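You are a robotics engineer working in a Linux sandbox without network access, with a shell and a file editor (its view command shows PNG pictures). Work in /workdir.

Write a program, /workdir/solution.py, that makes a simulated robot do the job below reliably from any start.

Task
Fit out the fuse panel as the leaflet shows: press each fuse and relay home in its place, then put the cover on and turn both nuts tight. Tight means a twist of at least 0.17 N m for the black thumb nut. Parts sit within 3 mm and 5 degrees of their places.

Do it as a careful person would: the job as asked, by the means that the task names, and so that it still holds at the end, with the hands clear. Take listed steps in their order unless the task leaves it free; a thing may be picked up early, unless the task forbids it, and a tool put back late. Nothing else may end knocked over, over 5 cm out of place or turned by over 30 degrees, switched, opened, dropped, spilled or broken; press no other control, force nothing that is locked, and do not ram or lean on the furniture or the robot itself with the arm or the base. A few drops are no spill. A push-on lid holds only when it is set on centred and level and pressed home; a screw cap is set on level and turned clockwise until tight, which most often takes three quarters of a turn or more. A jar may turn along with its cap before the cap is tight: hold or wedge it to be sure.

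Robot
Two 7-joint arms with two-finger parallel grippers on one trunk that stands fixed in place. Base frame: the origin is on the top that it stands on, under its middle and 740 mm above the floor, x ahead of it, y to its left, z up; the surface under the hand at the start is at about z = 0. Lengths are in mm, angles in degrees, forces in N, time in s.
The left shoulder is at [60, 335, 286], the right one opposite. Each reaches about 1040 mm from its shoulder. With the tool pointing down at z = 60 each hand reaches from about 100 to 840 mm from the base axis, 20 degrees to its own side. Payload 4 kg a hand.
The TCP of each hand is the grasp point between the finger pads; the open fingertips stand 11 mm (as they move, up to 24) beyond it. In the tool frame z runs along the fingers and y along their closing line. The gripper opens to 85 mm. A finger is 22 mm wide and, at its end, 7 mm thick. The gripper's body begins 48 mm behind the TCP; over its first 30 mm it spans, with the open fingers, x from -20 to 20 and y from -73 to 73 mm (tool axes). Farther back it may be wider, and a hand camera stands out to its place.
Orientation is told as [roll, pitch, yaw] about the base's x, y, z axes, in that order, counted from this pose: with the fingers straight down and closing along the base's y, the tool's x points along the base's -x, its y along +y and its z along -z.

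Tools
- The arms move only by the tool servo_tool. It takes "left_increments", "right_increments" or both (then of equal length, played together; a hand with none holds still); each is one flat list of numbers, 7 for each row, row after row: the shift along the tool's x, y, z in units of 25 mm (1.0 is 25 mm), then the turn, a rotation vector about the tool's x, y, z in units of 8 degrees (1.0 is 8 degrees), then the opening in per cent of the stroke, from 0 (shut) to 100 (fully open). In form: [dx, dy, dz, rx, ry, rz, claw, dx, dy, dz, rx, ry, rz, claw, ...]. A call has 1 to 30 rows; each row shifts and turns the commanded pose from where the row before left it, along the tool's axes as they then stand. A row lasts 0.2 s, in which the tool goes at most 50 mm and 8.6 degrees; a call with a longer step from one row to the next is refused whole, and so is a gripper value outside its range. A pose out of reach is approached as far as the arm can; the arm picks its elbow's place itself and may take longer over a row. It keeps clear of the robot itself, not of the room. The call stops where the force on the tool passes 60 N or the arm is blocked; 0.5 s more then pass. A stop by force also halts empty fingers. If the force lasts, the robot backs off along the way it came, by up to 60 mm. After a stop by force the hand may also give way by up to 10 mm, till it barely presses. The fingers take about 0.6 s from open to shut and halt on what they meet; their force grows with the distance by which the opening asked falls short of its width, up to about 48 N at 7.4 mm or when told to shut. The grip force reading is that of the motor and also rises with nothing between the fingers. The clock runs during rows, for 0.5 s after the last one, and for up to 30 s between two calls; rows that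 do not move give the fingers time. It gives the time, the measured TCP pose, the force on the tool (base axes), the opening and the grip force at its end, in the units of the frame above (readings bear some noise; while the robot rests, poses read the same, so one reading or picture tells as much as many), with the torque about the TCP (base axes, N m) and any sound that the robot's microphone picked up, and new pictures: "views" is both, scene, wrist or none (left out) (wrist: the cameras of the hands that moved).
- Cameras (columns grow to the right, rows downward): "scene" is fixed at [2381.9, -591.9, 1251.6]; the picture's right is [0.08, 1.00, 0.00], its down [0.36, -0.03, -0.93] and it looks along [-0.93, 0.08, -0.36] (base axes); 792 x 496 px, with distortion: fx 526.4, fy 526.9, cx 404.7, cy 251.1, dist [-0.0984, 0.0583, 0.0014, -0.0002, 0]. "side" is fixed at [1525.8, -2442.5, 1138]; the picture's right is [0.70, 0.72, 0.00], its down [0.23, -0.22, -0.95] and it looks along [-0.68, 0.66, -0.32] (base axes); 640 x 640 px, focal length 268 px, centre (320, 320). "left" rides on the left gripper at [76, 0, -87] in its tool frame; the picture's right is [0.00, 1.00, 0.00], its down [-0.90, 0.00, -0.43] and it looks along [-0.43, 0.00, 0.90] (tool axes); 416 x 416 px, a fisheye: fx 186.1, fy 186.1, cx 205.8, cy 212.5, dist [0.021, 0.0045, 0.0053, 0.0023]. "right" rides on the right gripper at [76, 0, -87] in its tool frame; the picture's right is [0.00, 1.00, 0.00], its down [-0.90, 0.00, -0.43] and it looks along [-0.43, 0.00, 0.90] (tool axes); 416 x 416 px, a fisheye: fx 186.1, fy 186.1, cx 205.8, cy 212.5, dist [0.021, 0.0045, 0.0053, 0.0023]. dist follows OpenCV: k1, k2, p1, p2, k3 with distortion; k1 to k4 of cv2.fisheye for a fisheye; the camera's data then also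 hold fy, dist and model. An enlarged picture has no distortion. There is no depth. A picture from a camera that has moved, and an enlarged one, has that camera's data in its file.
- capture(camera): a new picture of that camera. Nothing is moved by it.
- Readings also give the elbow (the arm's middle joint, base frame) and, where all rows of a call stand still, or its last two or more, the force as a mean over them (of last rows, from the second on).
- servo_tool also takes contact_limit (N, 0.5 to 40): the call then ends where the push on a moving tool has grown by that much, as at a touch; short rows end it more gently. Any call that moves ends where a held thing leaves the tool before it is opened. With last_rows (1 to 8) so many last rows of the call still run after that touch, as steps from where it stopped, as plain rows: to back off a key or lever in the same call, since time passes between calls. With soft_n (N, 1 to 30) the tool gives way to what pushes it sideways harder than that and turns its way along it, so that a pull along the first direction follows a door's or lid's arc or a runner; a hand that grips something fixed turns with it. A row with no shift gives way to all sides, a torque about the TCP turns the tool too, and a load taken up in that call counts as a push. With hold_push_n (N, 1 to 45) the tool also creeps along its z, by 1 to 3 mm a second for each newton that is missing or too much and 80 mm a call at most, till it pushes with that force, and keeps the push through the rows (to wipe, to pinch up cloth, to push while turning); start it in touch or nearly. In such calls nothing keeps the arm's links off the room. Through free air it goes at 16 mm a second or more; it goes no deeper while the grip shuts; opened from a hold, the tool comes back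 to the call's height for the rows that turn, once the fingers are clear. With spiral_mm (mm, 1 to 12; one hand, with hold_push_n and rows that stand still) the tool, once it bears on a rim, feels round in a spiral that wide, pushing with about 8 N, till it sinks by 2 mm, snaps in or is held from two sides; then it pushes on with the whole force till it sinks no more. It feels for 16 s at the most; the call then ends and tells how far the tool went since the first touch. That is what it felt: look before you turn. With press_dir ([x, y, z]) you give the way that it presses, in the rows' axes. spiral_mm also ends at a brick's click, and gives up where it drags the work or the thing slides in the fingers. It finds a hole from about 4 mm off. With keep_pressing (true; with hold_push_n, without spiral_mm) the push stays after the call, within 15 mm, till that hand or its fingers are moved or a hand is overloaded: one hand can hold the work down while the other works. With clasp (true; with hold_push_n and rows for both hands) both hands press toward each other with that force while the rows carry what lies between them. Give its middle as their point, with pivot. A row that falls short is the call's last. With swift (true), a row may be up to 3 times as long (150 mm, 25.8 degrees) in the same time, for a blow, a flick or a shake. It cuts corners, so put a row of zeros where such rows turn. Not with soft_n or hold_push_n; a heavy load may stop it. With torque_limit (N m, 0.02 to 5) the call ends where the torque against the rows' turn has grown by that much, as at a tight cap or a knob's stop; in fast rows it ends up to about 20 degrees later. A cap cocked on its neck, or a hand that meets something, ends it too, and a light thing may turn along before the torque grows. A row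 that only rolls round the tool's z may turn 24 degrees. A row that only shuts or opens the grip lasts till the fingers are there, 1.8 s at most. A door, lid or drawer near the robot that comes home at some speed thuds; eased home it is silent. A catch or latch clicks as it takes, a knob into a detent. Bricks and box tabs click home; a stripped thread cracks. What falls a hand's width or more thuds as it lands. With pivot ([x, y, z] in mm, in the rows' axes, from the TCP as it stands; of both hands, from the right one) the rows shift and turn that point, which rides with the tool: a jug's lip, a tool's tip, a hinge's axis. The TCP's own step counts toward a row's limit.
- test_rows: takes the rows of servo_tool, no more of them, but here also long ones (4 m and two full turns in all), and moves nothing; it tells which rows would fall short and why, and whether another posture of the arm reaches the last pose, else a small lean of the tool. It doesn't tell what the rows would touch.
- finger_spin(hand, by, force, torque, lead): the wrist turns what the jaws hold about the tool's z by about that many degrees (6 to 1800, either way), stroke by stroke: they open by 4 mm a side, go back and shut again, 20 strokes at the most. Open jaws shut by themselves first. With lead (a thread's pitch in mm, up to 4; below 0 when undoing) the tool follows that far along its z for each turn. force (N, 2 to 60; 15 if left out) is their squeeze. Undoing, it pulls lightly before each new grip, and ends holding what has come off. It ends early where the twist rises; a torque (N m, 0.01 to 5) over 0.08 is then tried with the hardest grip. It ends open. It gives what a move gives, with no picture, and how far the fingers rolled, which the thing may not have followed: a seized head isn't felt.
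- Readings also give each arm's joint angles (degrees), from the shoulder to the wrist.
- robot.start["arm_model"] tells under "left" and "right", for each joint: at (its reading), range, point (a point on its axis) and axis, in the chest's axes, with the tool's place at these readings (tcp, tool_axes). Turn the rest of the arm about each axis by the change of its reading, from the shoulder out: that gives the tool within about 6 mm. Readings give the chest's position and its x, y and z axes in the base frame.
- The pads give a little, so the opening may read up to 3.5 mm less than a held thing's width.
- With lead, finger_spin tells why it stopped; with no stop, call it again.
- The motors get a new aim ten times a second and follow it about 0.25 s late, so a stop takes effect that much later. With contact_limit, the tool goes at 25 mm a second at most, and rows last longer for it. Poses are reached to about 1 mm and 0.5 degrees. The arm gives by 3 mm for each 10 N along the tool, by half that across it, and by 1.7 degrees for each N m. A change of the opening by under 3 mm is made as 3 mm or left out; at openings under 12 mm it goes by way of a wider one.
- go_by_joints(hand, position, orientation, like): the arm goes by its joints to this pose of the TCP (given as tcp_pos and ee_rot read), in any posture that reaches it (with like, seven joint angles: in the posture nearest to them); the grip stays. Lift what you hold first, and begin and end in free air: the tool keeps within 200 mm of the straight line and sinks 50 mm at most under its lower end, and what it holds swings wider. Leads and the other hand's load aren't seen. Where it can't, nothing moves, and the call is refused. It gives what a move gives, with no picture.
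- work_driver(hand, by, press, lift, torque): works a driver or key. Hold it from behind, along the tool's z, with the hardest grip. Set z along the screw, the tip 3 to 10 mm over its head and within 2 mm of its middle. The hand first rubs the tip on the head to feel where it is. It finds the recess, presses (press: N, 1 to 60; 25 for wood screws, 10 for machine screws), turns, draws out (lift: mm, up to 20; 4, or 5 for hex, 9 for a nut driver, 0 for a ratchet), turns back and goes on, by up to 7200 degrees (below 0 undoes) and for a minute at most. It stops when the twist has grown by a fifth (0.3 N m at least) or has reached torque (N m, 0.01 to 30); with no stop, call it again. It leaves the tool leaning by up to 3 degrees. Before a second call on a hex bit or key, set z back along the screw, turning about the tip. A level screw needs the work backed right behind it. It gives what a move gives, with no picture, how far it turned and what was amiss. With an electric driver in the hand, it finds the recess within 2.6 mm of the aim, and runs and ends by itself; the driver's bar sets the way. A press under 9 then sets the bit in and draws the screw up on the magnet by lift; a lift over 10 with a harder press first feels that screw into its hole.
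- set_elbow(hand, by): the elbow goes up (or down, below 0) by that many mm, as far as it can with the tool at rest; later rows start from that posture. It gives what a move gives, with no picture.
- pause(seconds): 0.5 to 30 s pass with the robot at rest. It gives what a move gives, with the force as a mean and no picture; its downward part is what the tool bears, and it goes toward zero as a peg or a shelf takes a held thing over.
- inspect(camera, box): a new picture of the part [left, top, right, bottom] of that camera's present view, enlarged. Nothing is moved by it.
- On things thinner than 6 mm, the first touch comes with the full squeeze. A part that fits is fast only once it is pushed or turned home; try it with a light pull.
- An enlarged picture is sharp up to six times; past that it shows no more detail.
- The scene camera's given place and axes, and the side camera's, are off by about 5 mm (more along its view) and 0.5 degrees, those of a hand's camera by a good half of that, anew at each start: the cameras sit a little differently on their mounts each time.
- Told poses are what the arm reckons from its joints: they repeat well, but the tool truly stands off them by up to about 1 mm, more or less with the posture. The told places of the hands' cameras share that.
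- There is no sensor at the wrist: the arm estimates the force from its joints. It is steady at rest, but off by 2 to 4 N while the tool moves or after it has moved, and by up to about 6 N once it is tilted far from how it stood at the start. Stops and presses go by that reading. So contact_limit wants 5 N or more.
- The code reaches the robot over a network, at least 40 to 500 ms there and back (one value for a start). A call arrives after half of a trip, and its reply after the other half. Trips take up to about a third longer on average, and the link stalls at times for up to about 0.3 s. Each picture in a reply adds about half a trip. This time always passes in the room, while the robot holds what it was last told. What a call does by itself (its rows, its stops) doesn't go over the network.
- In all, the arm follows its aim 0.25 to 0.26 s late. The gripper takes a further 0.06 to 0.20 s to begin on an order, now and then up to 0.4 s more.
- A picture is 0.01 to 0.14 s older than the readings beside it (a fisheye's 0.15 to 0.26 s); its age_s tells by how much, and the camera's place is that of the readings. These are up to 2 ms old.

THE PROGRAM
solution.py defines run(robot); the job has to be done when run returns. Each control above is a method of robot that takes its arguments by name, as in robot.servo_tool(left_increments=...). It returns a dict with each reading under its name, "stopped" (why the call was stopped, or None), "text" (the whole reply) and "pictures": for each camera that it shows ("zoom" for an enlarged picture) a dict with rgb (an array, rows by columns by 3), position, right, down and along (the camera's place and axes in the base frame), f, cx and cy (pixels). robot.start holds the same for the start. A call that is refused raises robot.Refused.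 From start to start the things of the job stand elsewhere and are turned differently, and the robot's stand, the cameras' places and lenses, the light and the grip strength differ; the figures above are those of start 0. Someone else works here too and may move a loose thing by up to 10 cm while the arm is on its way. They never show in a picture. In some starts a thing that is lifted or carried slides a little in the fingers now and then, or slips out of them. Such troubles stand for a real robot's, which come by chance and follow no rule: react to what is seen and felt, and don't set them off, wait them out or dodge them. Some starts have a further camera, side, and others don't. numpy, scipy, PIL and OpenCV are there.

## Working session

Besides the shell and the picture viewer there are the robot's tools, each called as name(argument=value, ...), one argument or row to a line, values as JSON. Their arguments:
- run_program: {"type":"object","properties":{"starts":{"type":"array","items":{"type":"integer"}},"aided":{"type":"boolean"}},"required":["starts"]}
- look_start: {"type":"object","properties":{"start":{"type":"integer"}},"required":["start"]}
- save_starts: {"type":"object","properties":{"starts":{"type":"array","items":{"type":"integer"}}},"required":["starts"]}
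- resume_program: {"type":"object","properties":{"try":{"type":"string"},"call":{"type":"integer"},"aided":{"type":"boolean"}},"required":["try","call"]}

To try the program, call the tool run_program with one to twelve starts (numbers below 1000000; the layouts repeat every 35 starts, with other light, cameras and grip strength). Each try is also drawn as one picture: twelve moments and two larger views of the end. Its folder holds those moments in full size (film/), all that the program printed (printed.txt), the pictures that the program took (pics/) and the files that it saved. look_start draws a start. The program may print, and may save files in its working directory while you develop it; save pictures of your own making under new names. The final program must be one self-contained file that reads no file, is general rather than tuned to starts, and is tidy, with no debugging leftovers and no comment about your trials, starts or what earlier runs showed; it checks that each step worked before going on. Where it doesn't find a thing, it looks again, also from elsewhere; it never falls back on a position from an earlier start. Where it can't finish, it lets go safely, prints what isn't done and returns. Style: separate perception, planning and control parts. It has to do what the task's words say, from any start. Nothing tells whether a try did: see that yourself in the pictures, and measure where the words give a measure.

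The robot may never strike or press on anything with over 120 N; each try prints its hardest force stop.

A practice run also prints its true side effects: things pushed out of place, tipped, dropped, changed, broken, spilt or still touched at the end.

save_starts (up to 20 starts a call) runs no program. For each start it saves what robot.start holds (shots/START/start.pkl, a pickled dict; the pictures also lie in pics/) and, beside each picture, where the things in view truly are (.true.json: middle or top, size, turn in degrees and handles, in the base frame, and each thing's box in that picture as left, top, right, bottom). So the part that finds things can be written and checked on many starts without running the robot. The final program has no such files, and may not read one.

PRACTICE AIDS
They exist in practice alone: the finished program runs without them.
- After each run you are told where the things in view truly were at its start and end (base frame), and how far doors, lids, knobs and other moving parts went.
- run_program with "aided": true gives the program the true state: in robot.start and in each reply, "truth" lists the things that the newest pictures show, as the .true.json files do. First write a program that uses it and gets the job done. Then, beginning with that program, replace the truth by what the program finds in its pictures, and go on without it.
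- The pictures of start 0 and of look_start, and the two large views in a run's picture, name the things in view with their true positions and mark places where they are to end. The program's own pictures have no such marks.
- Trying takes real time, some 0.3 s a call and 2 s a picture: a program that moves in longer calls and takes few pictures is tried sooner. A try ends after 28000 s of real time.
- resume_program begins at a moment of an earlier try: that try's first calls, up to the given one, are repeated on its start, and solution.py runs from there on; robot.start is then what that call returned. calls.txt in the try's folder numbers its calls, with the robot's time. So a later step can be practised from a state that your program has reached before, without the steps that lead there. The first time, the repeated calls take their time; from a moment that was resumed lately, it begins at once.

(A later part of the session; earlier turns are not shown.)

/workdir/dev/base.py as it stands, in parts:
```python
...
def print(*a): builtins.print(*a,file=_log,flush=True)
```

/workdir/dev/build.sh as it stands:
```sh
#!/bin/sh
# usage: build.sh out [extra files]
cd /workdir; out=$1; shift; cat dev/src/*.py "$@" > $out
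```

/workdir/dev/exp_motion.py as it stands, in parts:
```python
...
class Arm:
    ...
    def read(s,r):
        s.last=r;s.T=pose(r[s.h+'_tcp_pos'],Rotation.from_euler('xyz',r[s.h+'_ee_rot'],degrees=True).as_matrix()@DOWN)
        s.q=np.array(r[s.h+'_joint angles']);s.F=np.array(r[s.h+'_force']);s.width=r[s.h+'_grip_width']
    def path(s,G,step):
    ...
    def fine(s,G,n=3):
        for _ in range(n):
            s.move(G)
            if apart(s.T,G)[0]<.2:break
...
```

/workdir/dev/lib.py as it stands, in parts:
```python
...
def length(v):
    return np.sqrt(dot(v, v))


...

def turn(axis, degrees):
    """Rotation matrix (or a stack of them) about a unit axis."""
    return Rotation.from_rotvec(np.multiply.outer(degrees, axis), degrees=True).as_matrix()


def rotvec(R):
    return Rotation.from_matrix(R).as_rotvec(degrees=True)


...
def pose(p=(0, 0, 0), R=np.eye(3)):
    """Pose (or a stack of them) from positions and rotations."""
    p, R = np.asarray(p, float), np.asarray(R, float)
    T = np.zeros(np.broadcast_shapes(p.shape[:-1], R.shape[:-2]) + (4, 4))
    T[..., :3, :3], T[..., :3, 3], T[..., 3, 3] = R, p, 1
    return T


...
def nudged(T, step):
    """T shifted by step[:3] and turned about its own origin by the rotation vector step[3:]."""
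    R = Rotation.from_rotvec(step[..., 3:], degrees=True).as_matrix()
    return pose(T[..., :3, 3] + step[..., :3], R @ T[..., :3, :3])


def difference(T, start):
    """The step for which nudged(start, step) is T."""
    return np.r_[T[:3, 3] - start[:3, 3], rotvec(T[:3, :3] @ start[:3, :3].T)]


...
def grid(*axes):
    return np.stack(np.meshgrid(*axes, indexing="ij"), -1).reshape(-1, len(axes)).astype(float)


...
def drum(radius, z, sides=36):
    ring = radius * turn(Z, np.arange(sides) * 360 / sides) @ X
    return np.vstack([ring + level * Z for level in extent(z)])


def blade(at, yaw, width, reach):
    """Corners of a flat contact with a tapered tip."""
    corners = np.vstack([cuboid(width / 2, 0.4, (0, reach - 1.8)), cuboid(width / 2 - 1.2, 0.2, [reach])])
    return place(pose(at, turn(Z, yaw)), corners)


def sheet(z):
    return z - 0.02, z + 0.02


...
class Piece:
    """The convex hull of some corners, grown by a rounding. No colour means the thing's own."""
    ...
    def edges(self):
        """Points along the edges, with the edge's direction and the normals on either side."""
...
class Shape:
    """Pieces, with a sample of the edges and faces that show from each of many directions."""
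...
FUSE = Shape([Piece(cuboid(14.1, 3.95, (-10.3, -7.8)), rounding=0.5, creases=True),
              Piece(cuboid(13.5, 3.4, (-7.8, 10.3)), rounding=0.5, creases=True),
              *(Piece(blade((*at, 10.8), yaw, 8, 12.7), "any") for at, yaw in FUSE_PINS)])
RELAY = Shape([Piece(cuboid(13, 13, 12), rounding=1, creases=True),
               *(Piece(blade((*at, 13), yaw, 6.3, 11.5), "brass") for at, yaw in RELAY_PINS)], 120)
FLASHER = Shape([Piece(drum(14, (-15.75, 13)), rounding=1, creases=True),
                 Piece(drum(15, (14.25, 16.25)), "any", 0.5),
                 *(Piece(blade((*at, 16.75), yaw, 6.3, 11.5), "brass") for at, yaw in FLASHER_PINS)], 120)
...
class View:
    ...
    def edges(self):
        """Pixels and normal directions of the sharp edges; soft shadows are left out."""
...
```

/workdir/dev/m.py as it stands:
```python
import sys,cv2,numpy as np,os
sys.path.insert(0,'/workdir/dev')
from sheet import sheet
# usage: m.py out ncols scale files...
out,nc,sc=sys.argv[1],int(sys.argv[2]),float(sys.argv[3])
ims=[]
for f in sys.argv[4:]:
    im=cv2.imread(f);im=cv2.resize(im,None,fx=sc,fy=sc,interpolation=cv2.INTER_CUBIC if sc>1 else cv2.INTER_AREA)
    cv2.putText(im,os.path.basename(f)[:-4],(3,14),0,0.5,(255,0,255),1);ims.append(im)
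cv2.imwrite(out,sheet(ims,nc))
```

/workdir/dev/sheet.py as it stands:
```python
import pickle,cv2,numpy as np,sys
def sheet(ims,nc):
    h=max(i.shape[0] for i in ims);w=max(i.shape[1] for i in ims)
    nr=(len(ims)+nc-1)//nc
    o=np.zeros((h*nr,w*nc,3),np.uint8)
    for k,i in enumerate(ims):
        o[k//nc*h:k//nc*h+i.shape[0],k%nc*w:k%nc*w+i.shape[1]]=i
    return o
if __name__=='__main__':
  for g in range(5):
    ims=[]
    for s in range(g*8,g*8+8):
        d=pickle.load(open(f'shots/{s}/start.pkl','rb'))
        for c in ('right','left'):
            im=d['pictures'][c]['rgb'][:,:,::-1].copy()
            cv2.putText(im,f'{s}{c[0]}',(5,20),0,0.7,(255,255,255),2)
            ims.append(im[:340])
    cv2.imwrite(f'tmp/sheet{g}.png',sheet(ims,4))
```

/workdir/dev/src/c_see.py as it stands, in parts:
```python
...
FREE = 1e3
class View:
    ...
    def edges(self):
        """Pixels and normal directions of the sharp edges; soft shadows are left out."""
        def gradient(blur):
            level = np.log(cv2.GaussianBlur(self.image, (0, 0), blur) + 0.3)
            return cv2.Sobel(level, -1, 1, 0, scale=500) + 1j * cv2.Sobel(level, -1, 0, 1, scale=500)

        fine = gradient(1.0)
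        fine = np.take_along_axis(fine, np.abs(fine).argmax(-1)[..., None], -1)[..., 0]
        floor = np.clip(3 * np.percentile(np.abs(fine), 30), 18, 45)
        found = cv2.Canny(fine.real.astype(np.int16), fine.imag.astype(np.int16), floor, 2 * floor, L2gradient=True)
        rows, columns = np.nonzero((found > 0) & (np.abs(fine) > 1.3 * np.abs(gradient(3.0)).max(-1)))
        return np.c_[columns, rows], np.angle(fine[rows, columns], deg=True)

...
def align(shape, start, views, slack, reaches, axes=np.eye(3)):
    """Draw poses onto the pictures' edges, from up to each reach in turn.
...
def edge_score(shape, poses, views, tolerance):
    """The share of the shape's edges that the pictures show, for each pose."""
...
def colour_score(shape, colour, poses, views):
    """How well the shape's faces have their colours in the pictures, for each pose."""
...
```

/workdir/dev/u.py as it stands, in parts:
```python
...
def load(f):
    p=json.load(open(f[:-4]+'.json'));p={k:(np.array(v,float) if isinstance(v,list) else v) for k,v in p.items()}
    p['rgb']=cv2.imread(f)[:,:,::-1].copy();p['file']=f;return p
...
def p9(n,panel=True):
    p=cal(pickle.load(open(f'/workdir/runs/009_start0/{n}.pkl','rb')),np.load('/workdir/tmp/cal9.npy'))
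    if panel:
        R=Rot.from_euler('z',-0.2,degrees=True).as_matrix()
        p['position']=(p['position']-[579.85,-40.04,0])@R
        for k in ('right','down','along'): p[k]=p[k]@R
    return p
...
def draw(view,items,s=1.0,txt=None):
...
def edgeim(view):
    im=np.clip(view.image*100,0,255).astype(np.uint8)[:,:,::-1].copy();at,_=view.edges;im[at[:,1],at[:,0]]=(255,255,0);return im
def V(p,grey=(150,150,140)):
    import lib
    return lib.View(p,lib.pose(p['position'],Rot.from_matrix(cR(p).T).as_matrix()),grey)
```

View /workdir/tmp/a.png

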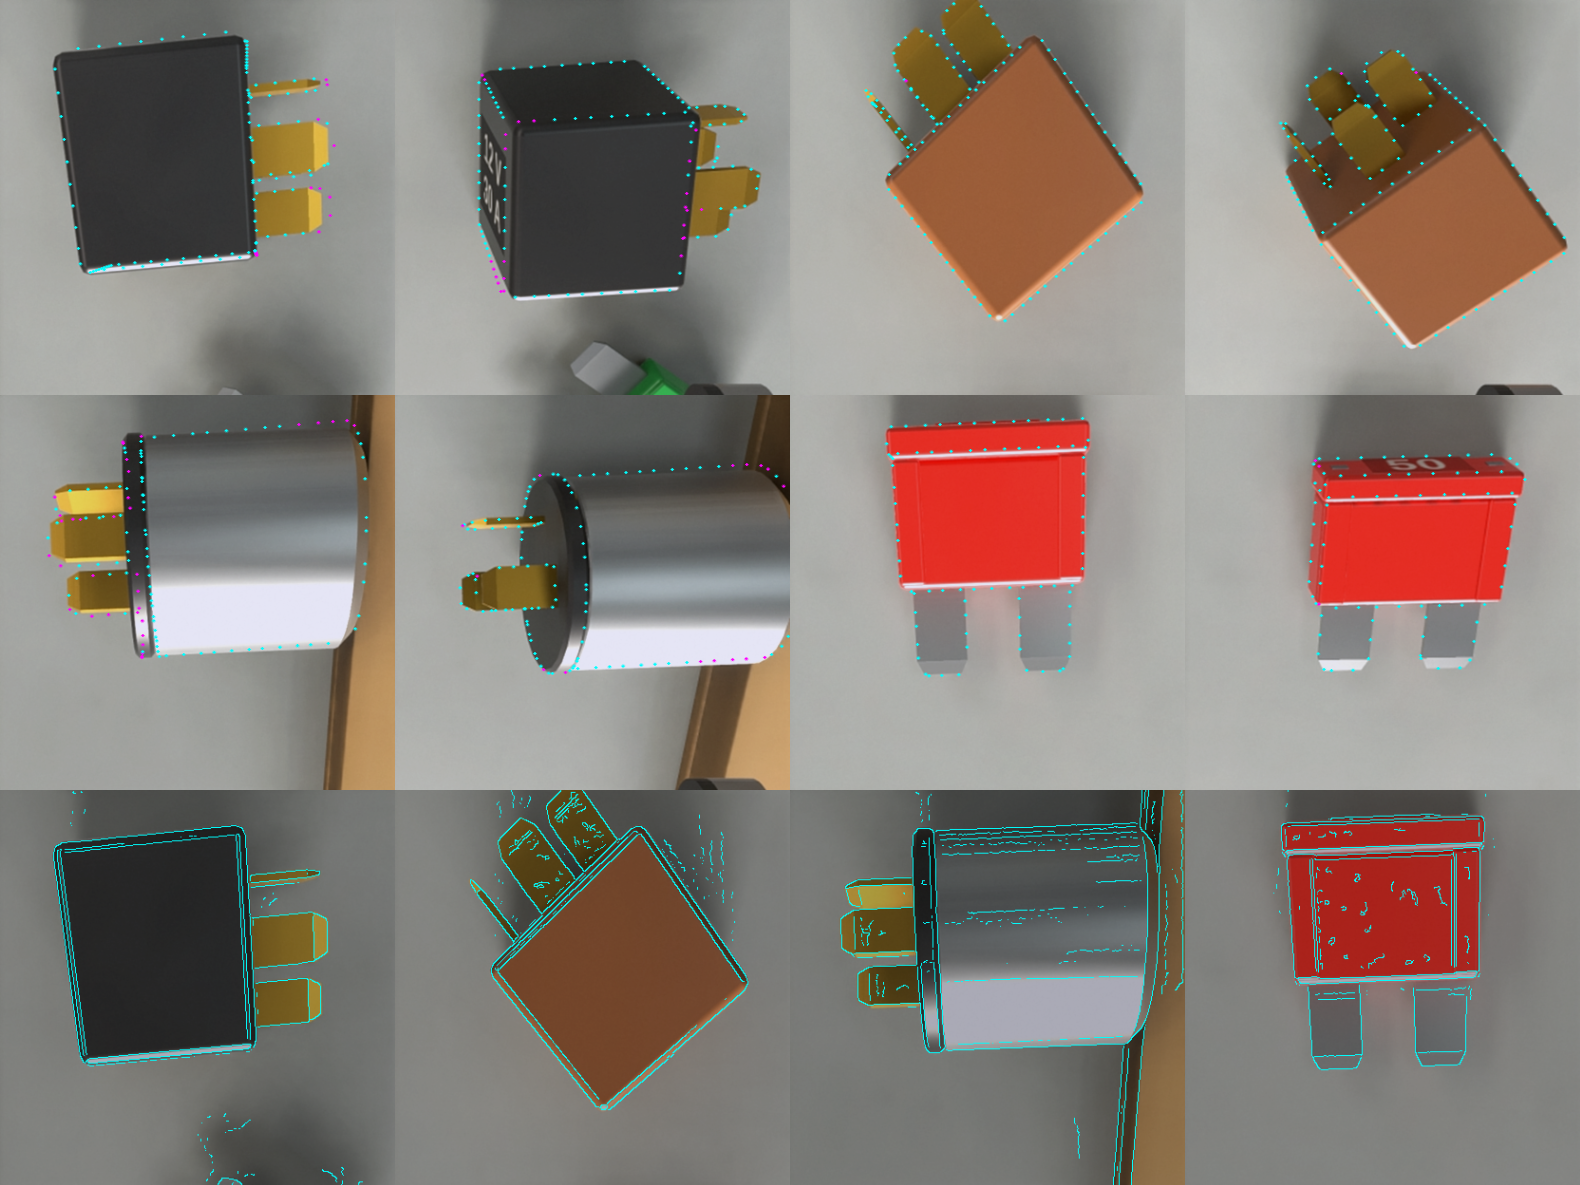

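```bash
cd /workdir && python - <<'E'
s=open('dev/src/c_see.py').read()
a=s.index("        floor = np.clip(3");b=s.index("        return np.c_[columns, rows]")
s=s[:a]+'''        strength = np.abs(fine)
        floor = np.clip(4 * np.percentile(strength, 30), 28, 50)
        found = cv2.Canny(fine.real.astype(np.int16), fine.imag.astype(np.int16), floor, 2 * floor, L2gradient=True)
        sharp = strength > 1.3 * np.abs(gradient(3.0)).max(-1)
        leading = strength > 0.35 * ndimage.maximum_filter(strength, 1 + 2 * int(np.clip(self.f / 200, 1, 6)))
        rows, columns = np.nonzero((found > 0) & sharp & leading)
'''+s[b:]
s+='''def best_fit(shape, colour, guesses, views, slack, axes=np.eye(3), reach=4.0, tolerance=0.6):
    """The pose that explains the pictures best, refined from the likeliest guesses, and its score."""
    def ranked(poses, tolerance, keep):
        scores = edge_score(shape, poses, views, tolerance) * colour_score(shape, colour, poses, views)
        return poses[np.argsort(-scores)[:keep]], scores.max()

    poses, _ = ranked(guesses, reach, 30000 // shape.samples)
    poses = align(shape, poses, views, slack, np.geomspace(reach, tolerance, 8), axes)
    random = np.random.default_rng(0)
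    for _ in range(2):
        poses, _ = ranked(poses, tolerance, 6)
        steps = random.normal(size=(12, len(poses), 6)) * np.minimum(np.divide(slack, 3), [1, 1, 1, 3, 3, 3])
        shaken = nudged(poses, steps @ np.kron(np.eye(2), axes).T).reshape(-1, 4, 4)
        poses = align(shape, np.vstack([poses, shaken]), views, slack, np.geomspace(2, 0.7, 5) * tolerance, axes)
    poses, score = ranked(poses, tolerance, 1)
    return poses[0], score


'''
open('dev/src/c_see.py','w').write(s)
E
dev/build.sh dev/lib.py
cat > tmp/t1.py <<'E'
import sys;sys.path.insert(0,'dev')
from u import *
from lib import *
from u import sheet
import time
ims=[];eds=[]
def FL(r=15,rb=15.5,top=16.75,hb=3,py=2,px=8.4,p0=8.4,rr=1): return Shape([Piece(drum(r-rr, (-top+rr, 13.5)), rounding=rr, creases=True),Piece(drum(rb-.5, (17.25-hb, 16.25)), "any", 0.5),*(Piece(blade((*at, 16.75), yaw, 6.3, 11.5), "brass") for at, yaw in [((0, -p0), 0), ((-px, py), 90), ((px, py), 90)])], 120)
for n,sh,col,c,z in (('black',RELAY,'black',(258,-229),14),('brown',RELAY,'brown',(495,-261),14),('red',FUSE,'red',(580,-250),4.4),*[('flash',FL(**k),'silver',(326,-132),15) for k in ({},dict(r=14.6,rb=15.2),dict(r=14.8,rb=15.4),dict(r=15,rb=15.4,py=1.5),dict(r=15,rb=15.4,top=17.25))]):
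    vs=[V(p9(f'o_{n}{i}',False)) for i in (0,1)];t=time.time()
    g=grid([-6,0,6],[-6,0,6],np.arange(0,360,15),[0] if sh is FUSE else np.arange(0,360,90 if sh is RELAY else 30))
    P=pose(np.c_[g[:,:2]+c,g[:,0]*0+z],turn(Z,g[:,2])@turn(X,90)@turn(Z,g[:,3]))
    T,s=best_fit(sh,col,P,vs,[FREE,FREE,3,10,10,FREE])
    print(n,T[:3,3],T[2,:3],s,time.time()-t)
    ims+=[draw(v,[(sh,T)],.95) for v in vs];eds.append(cv2.resize(edgeim(vs[0]),None,fx=.95,fy=.95))
cv2.imwrite('tmp/a.png',sheet(ims[:2]+ims[6:8]+eds[:4],4))
E
python tmp/t1.py
```

```text
Traceback (most recent call last):
  File "/workdir/tmp/t1.py", line 12, in <module>
    T,s=best_fit(sh,col,P,vs,[FREE,FREE,3,10,10,FREE])
        ~~~~~~~~^^^^^^^^^^^^^^^^^^^^^^^^^^^^^^^^^^^^^^
  File "/workdir/dev/lib.py", line 420, in best_fit
    shaken = nudged(poses, steps @ np.kron(np.eye(2), axes).T).reshape(-1, 4, 4)
             ~~~~~~^^^^^^^^^^^^^^^^^^^^^^^^^^^^^^^^^^^^^^^^^^^
  File "/workdir/dev/lib.py", line 89, in nudged
    R = Rotation.from_rotvec(step[..., 3:], degrees=True).as_matrix()
        ~~~~~~~~~~~~~~~~~~~~^^^^^^^^^^^^^^^^^^^^^^^^^^^^^
  File "scipy/spatial/transform/_rotation.pyx", line 1280, in scipy.spatial.transform._rotation.Rotation.from_rotvec
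ValueError: Expected `rot_vec` to have shape (3,) or (N, 3), got (12, 6, 3)
```

View /workdir/tmp/a.png

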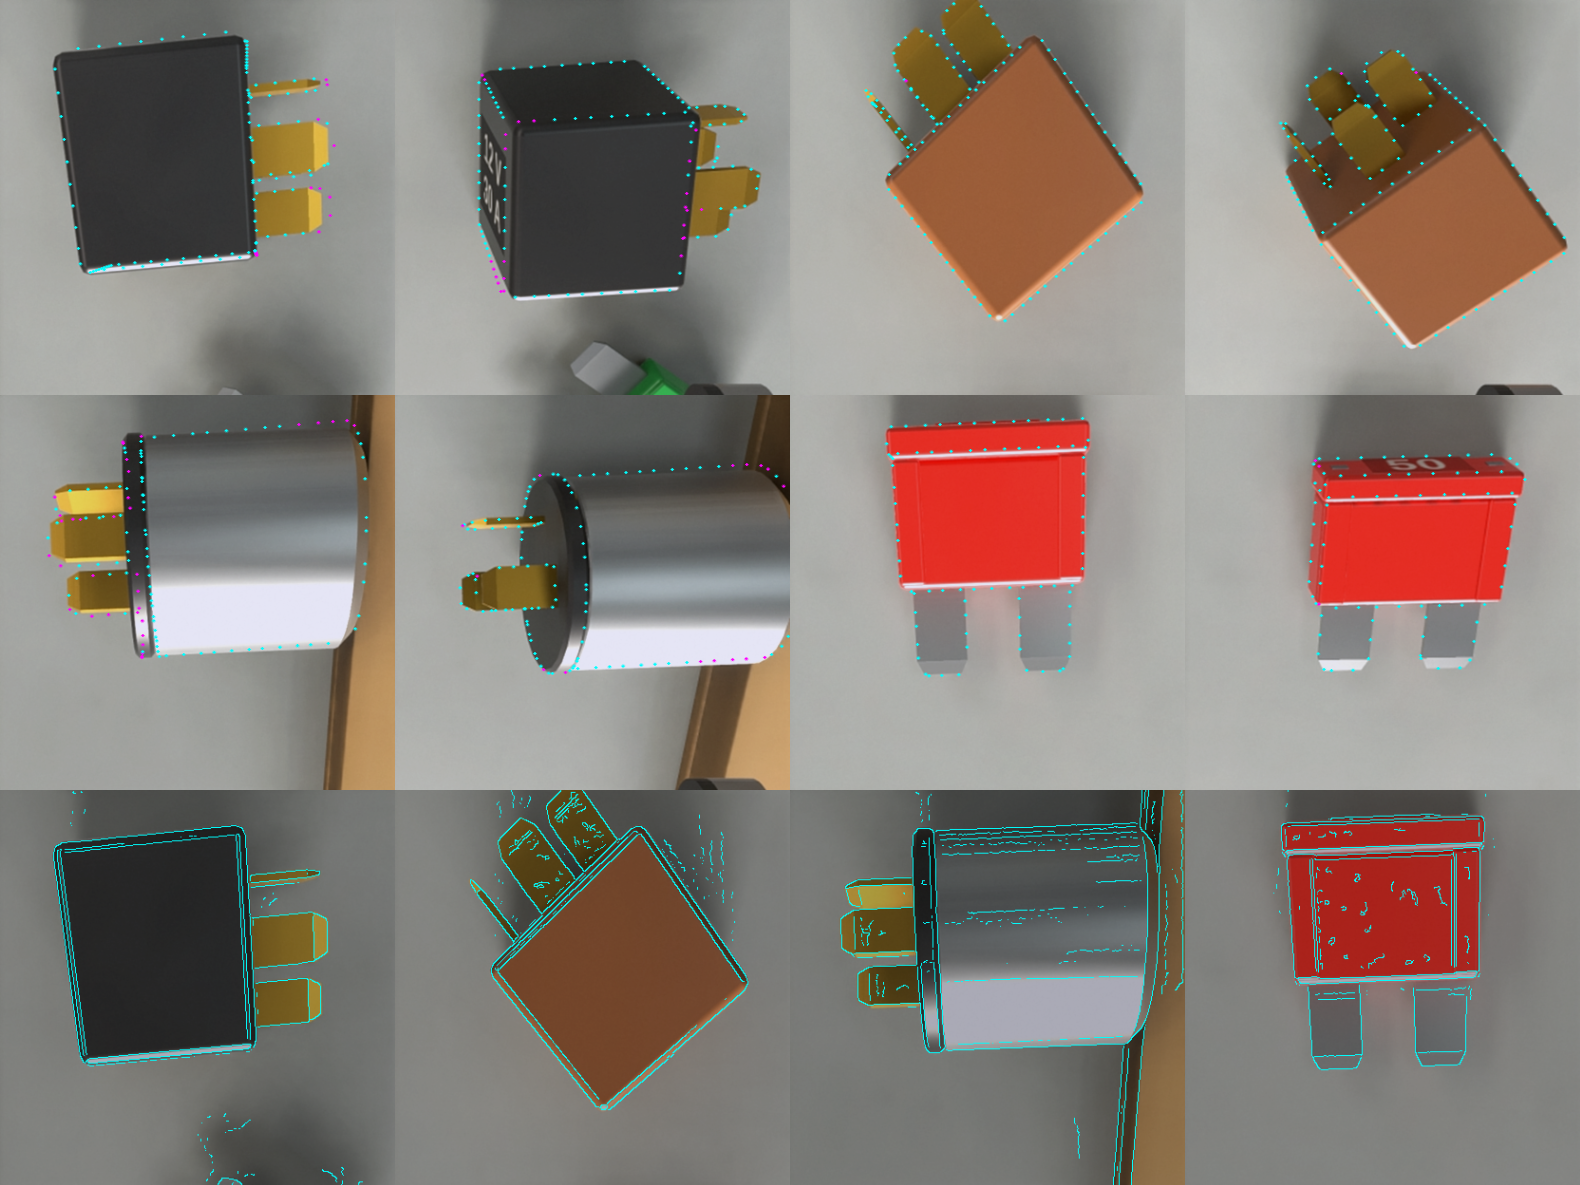

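```bash
cd /workdir && cat > dev/ed.py <<'E'
def sub(f,*pairs):
    f='/workdir/dev/src/'+f+'.py' if '/' not in f else f
    s=open(f).read()
    for a,b in zip(pairs[::2],pairs[1::2]):
        if isinstance(a,tuple):
            assert s.count(a[0])==1,(s.count(a[0]),a[0]);i=s.index(a[0]);j=s.index(a[1],i+1) if a[1] else len(s);s=s[:i]+b+s[j:]
        else:
            assert s.count(a)==1,(s.count(a),a);s=s.replace(a,b)
    open(f,'w').write(s)
E
python - <<'E'
import sys;sys.path.insert(0,'dev')
from ed import sub
sub('a_head',("def turn(","def rotvec"),'''def rotation(vector):
    """Rotation matrix (or a stack of them) from a rotation vector."""
    matrices = Rotation.from_rotvec(np.reshape(vector, (-1, 3)), degrees=True).as_matrix()
    return matrices.reshape(*np.shape(vector), 3)


def turn(axis, degrees):
    return rotation(np.asarray(degrees)[..., None] * axis)


''',("    R = Rotation.from_rotvec(step","\n\ndef difference"),'''    return pose(T[..., :3, 3] + step[..., :3], rotation(step[..., 3:]) @ T[..., :3, :3])
''')
E
dev/build.sh dev/lib.py; rm tmp/a.png; python tmp/t1.py
```

```text
black [ 258.51 -234.78   14.  ] [-1.   -0.03  0.05] 0.7041401451560778 2.307965040206909
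brown [ 499.51 -257.88   14.03] [-1.   -0.   -0.01] 0.8321544282891702 0.39746904373168945
red [ 573.44 -249.77    4.36] [-0.04  1.   -0.06] 0.8153781665810728 1.4200620651245117
flash [ 328.97 -134.14   15.89] [-0.91  0.42  0.01] 0.761381699318092 2.8795108795166016
flash [ 329.06 -134.17   16.27] [-0.91  0.42  0.01] 0.7494157830167598 2.8610520362854004
flash [ 328.9  -134.14   16.02] [-0.91  0.42  0.01] 0.7702468435716193 2.8871071338653564
flash [ 329.   -134.24   15.96] [-0.9   0.43  0.02] 0.7503563385379572 3.003265857696533
flash [ 328.96 -134.18   15.9 ] [-0.91  0.42  0.01] 0.7562860830305036 2.950561285018921
```

View /workdir/tmp/a.png

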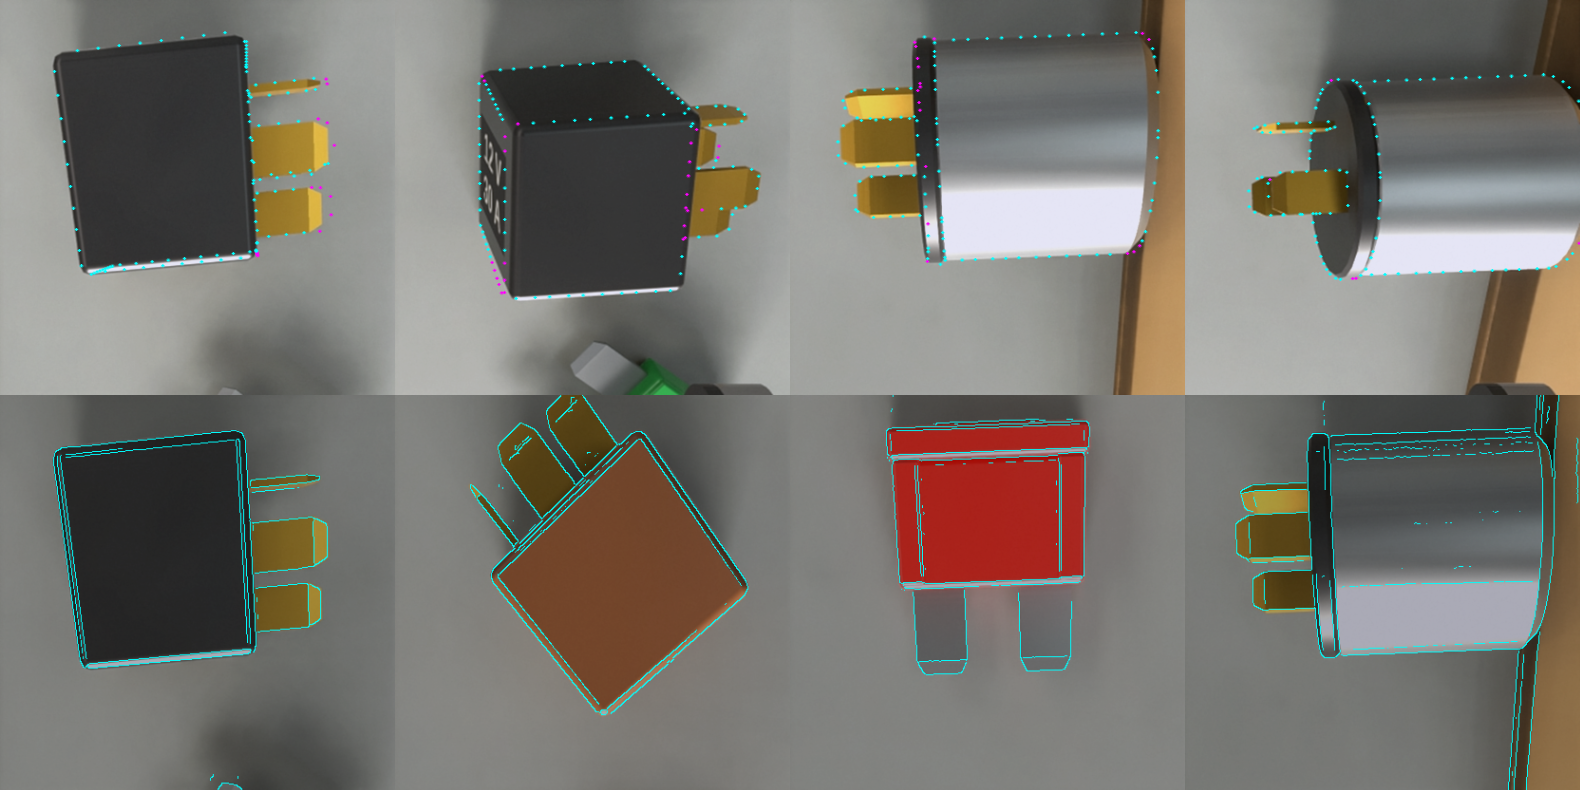

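```bash
cd /workdir && python - <<'E'
import sys;sys.path.insert(0,'dev')
from ed import sub
sub('b_models',("        return [np.array(rows)[np.linspace","\n    def seen_from"),'''        edges, faces = np.array(edges), np.array(faces)
        apparent = np.cumsum(length(np.cross(edges[:, 3:], eye - edges[:, :3])))
        return (edges[np.searchsorted(apparent, np.linspace(0, apparent[-1], self.samples))],
                faces[np.linspace(0, len(faces) - 1, self.samples // 2).astype(int)])
''')
E
dev/build.sh dev/lib.py; cat > tmp/t1.py <<'E'
import sys;sys.path.insert(0,'dev')
from u import *
from lib import *
from u import sheet
for n,sh,col,c,z in (('black',RELAY,'black',(258,-229),14),('brown',RELAY,'brown',(495,-261),14),('red',FUSE,'red',(580,-250),4.4),('flash',FLASHER,'silver',(326,-132),15.3)):
    vs=[V(p9(f'o_{n}{i}',False)) for i in (0,1)];print([v.T[:3,3] for v in vs])
    g=grid([-6,0,6],[-6,0,6],np.arange(0,360,15),[0] if sh is FUSE else np.arange(0,360,90 if sh is RELAY else 30))
    P=pose(np.c_[g[:,:2]+c,g[:,0]*0+z],turn(Z,g[:,2])@turn(X,90)@turn(Z,g[:,3]))
    for vv,sl in ((vs,[FREE,FREE,3,10,10,FREE]),(vs,[FREE,FREE,1,.3,.3,FREE]),(vs[:1],[FREE,FREE,.1,.3,.3,FREE]),(vs[1:],[FREE,FREE,.1,.3,.3,FREE])):
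        T,s=best_fit(sh,col,P,vv,sl);print(n,T[:3,3],T[2,:3],s)
E
python tmp/t1.py
```

```text
[array([ 262.47, -230.35,  162.8 ]), array([ 197.49, -280.91,  163.41])]
black [ 258.57 -234.53   14.26] [-1.   -0.02  0.02] 0.711380116382999
black [ 258.52 -234.51   14.23] [-1.   -0.01  0.01] 0.690086295125241
black [ 258.35 -235.69   13.92] [ 0.  1. -0.] 0.7684544770619074
black [ 258.62 -234.42   14.01] [-1. -0.  0.] 0.83034487395716
[array([ 500.38, -262.85,  162.5 ]), array([ 434.18, -311.75,  162.21])]
brown [ 499.55 -257.87   13.8 ] [-1.   -0.   -0.01] 0.831687440101506
brown [ 499.53 -257.89   13.68] [-1.  0. -0.] 0.8333612955426558
brown [ 499.25 -258.04   14.05] [-1. -0. -0.] 0.8984162679690612
brown [ 499.57 -257.8    13.94] [-1.    0.   -0.01] 0.7764214016578461
[array([ 584.28, -250.24,  162.7 ]), array([ 519.48, -302.1 ,  163.21])]
red [ 573.48 -249.71    4.04] [ 0.02  1.   -0.04] 0.8430098659175044
red [ 573.58 -249.7     3.71] [-0.  1. -0.] 0.8202859710251831
red [ 573.36 -249.63    4.36] [0.01 1.   0.  ] 0.8478280240889918
red [ 573.43 -249.91    4.35] [-0.  1. -0.] 0.7900224883081821
[array([ 333.98, -142.41,  162.4 ]), array([ 268.62, -191.62,  162.25])]
flash [ 328.99 -134.2    15.82] [-0.91  0.42  0.01] 0.8166801433379908
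flash [ 328.97 -134.01   15.9 ] [-0.87  0.49 -0.  ] 0.7429208509447471
flash [ 328.94 -133.93   15.31] [-0.87  0.49 -0.  ] 0.8061680264831965
flash [ 329.21 -133.88   15.26] [-0.87  0.5   0.  ] 0.6337264980046164
```

```bash
cd /workdir && grep -n "g90\|g0_" -B6 -A3 runs/009_start0/solution.py | tail -22 | cut -c1-200; python dev/m.py tmp/a.png 4 0.9 runs/009_start0/g0_far.png runs/009_start0/g0_040.png runs/009_start0/g90_040.png runs/009_start0/g90_000.png; python -c "
import pickle;s=pickle.load(open('shots/0/start.pkl','rb'));print(s['arm_model']['right']);print([k for k in s])
p=pickle.load(open('runs/009_start0/g0_far.pkl','rb'));print({k:v for k,v in p.items() if k!='rgb'})"
```

```text
80-    A.move([420,-260,250],rot_of([0,0,0]));A.move([420,-200,230],rot_of([0,0,-90]));A.move([420,-140,200],rot_of([0,85,-90]))
81-    for yaw in (90,0):
82-        L.move([420,60,260],rot_of([0,0,yaw]))
83-        for c in ((100,60,40,30,20,0) if yaw else (40,)):
84-            L.move(L.p,claw=c);L.last=robot.pause(seconds=1);L.sync()
85-            shot(f'g{yaw}_{c:03d}',A,[420,60,310],90)
86:    shot('g0_far',A,[400,60,370],130)
{'at': [-26.41, 31.29, -63.13, 85.41, 28.07, 80.39, 141.95], 'range': [[-175.0, 175.0], [-126.0, 126.0], [-175.0, 175.0], [2.0, 145.0], [-175.0, 175.0], [-117.0, 117.0], [-175.0, 175.0]], 'point': [[60.0, -330.0, -128.3], [57.6, -334.8, 0.0], [152.6, -389.1, 179.8], [247.4, -433.0, 362.6], [406.4, -301.8, 331.0], [488.7, -237.4, 313.4], [488.8, -237.2, 146.0]], 'axis': [[0.0, 0.0, 1.0], [0.4447, 0.8957, 0.0], [-0.4652, 0.231, -0.8546], [-0.4817, 0.7439, 0.4633], [-0.7775, -0.6066, 0.1657], [-0.6153, 0.7883, -0.0009], [-0.0016, -0.0001, 1.0]], 'slides': [False, False, False, False, False, False, False], 'tcp': [489.1, -237.2, 3.9], 'tool_axes': [[-1.0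, 0.0013, -0.0016], [0.0013, 1.0, 0.0001], [0.0016, 0.0001, -1.0]]}
['stopped', 'text', 't', 'left_tcp_pos', 'left_ee_rot', 'left_force', 'left_wrist_torque', 'left_grip_width', 'left_finger_force', 'left_joint angles', 'left_elbow', 'right_tcp_pos', 'right_ee_rot', 'right_force', 'right_wrist_torque', 'right_grip_width', 'right_finger_force', 'right_joint angles', 'right_elbow', 'chest position', 'chest axes', 'pictures', 'arm_model']
{'position': array([ 419.3, -220.3,  283.8]), 'right': array([1.0e+00, 8.0e-04, 2.8e-03]), 'down': array([ 0.0028, -0.5114, -0.8594]), 'along': array([ 7.000e-04,  8.594e-01, -5.114e-01]), 'f': 315.4, 'cx': 237.7, 'cy': 554.9, 'age_s': 0.188, 'tcp': array([ 420.7, -140.3,  199.4]), 'R': array([[-0.00372251,  0.99999125,  0.00191095],
       [ 0.08881632, -0.00157279,  0.99604678],
       [ 0.99604107,  0.00387751, -0.08880969]]), 'Ltcp': array([419.9,  59.8, 260.1]), 'LR': array([[-0.9999802 ,  0.00524205,  0.00348146],
       [ 0.00523593,  0.99998474, -0.00176358],
       [-0.00349065, -0.00174532, -0.99999238]]), 'Lw': 34.1}
```

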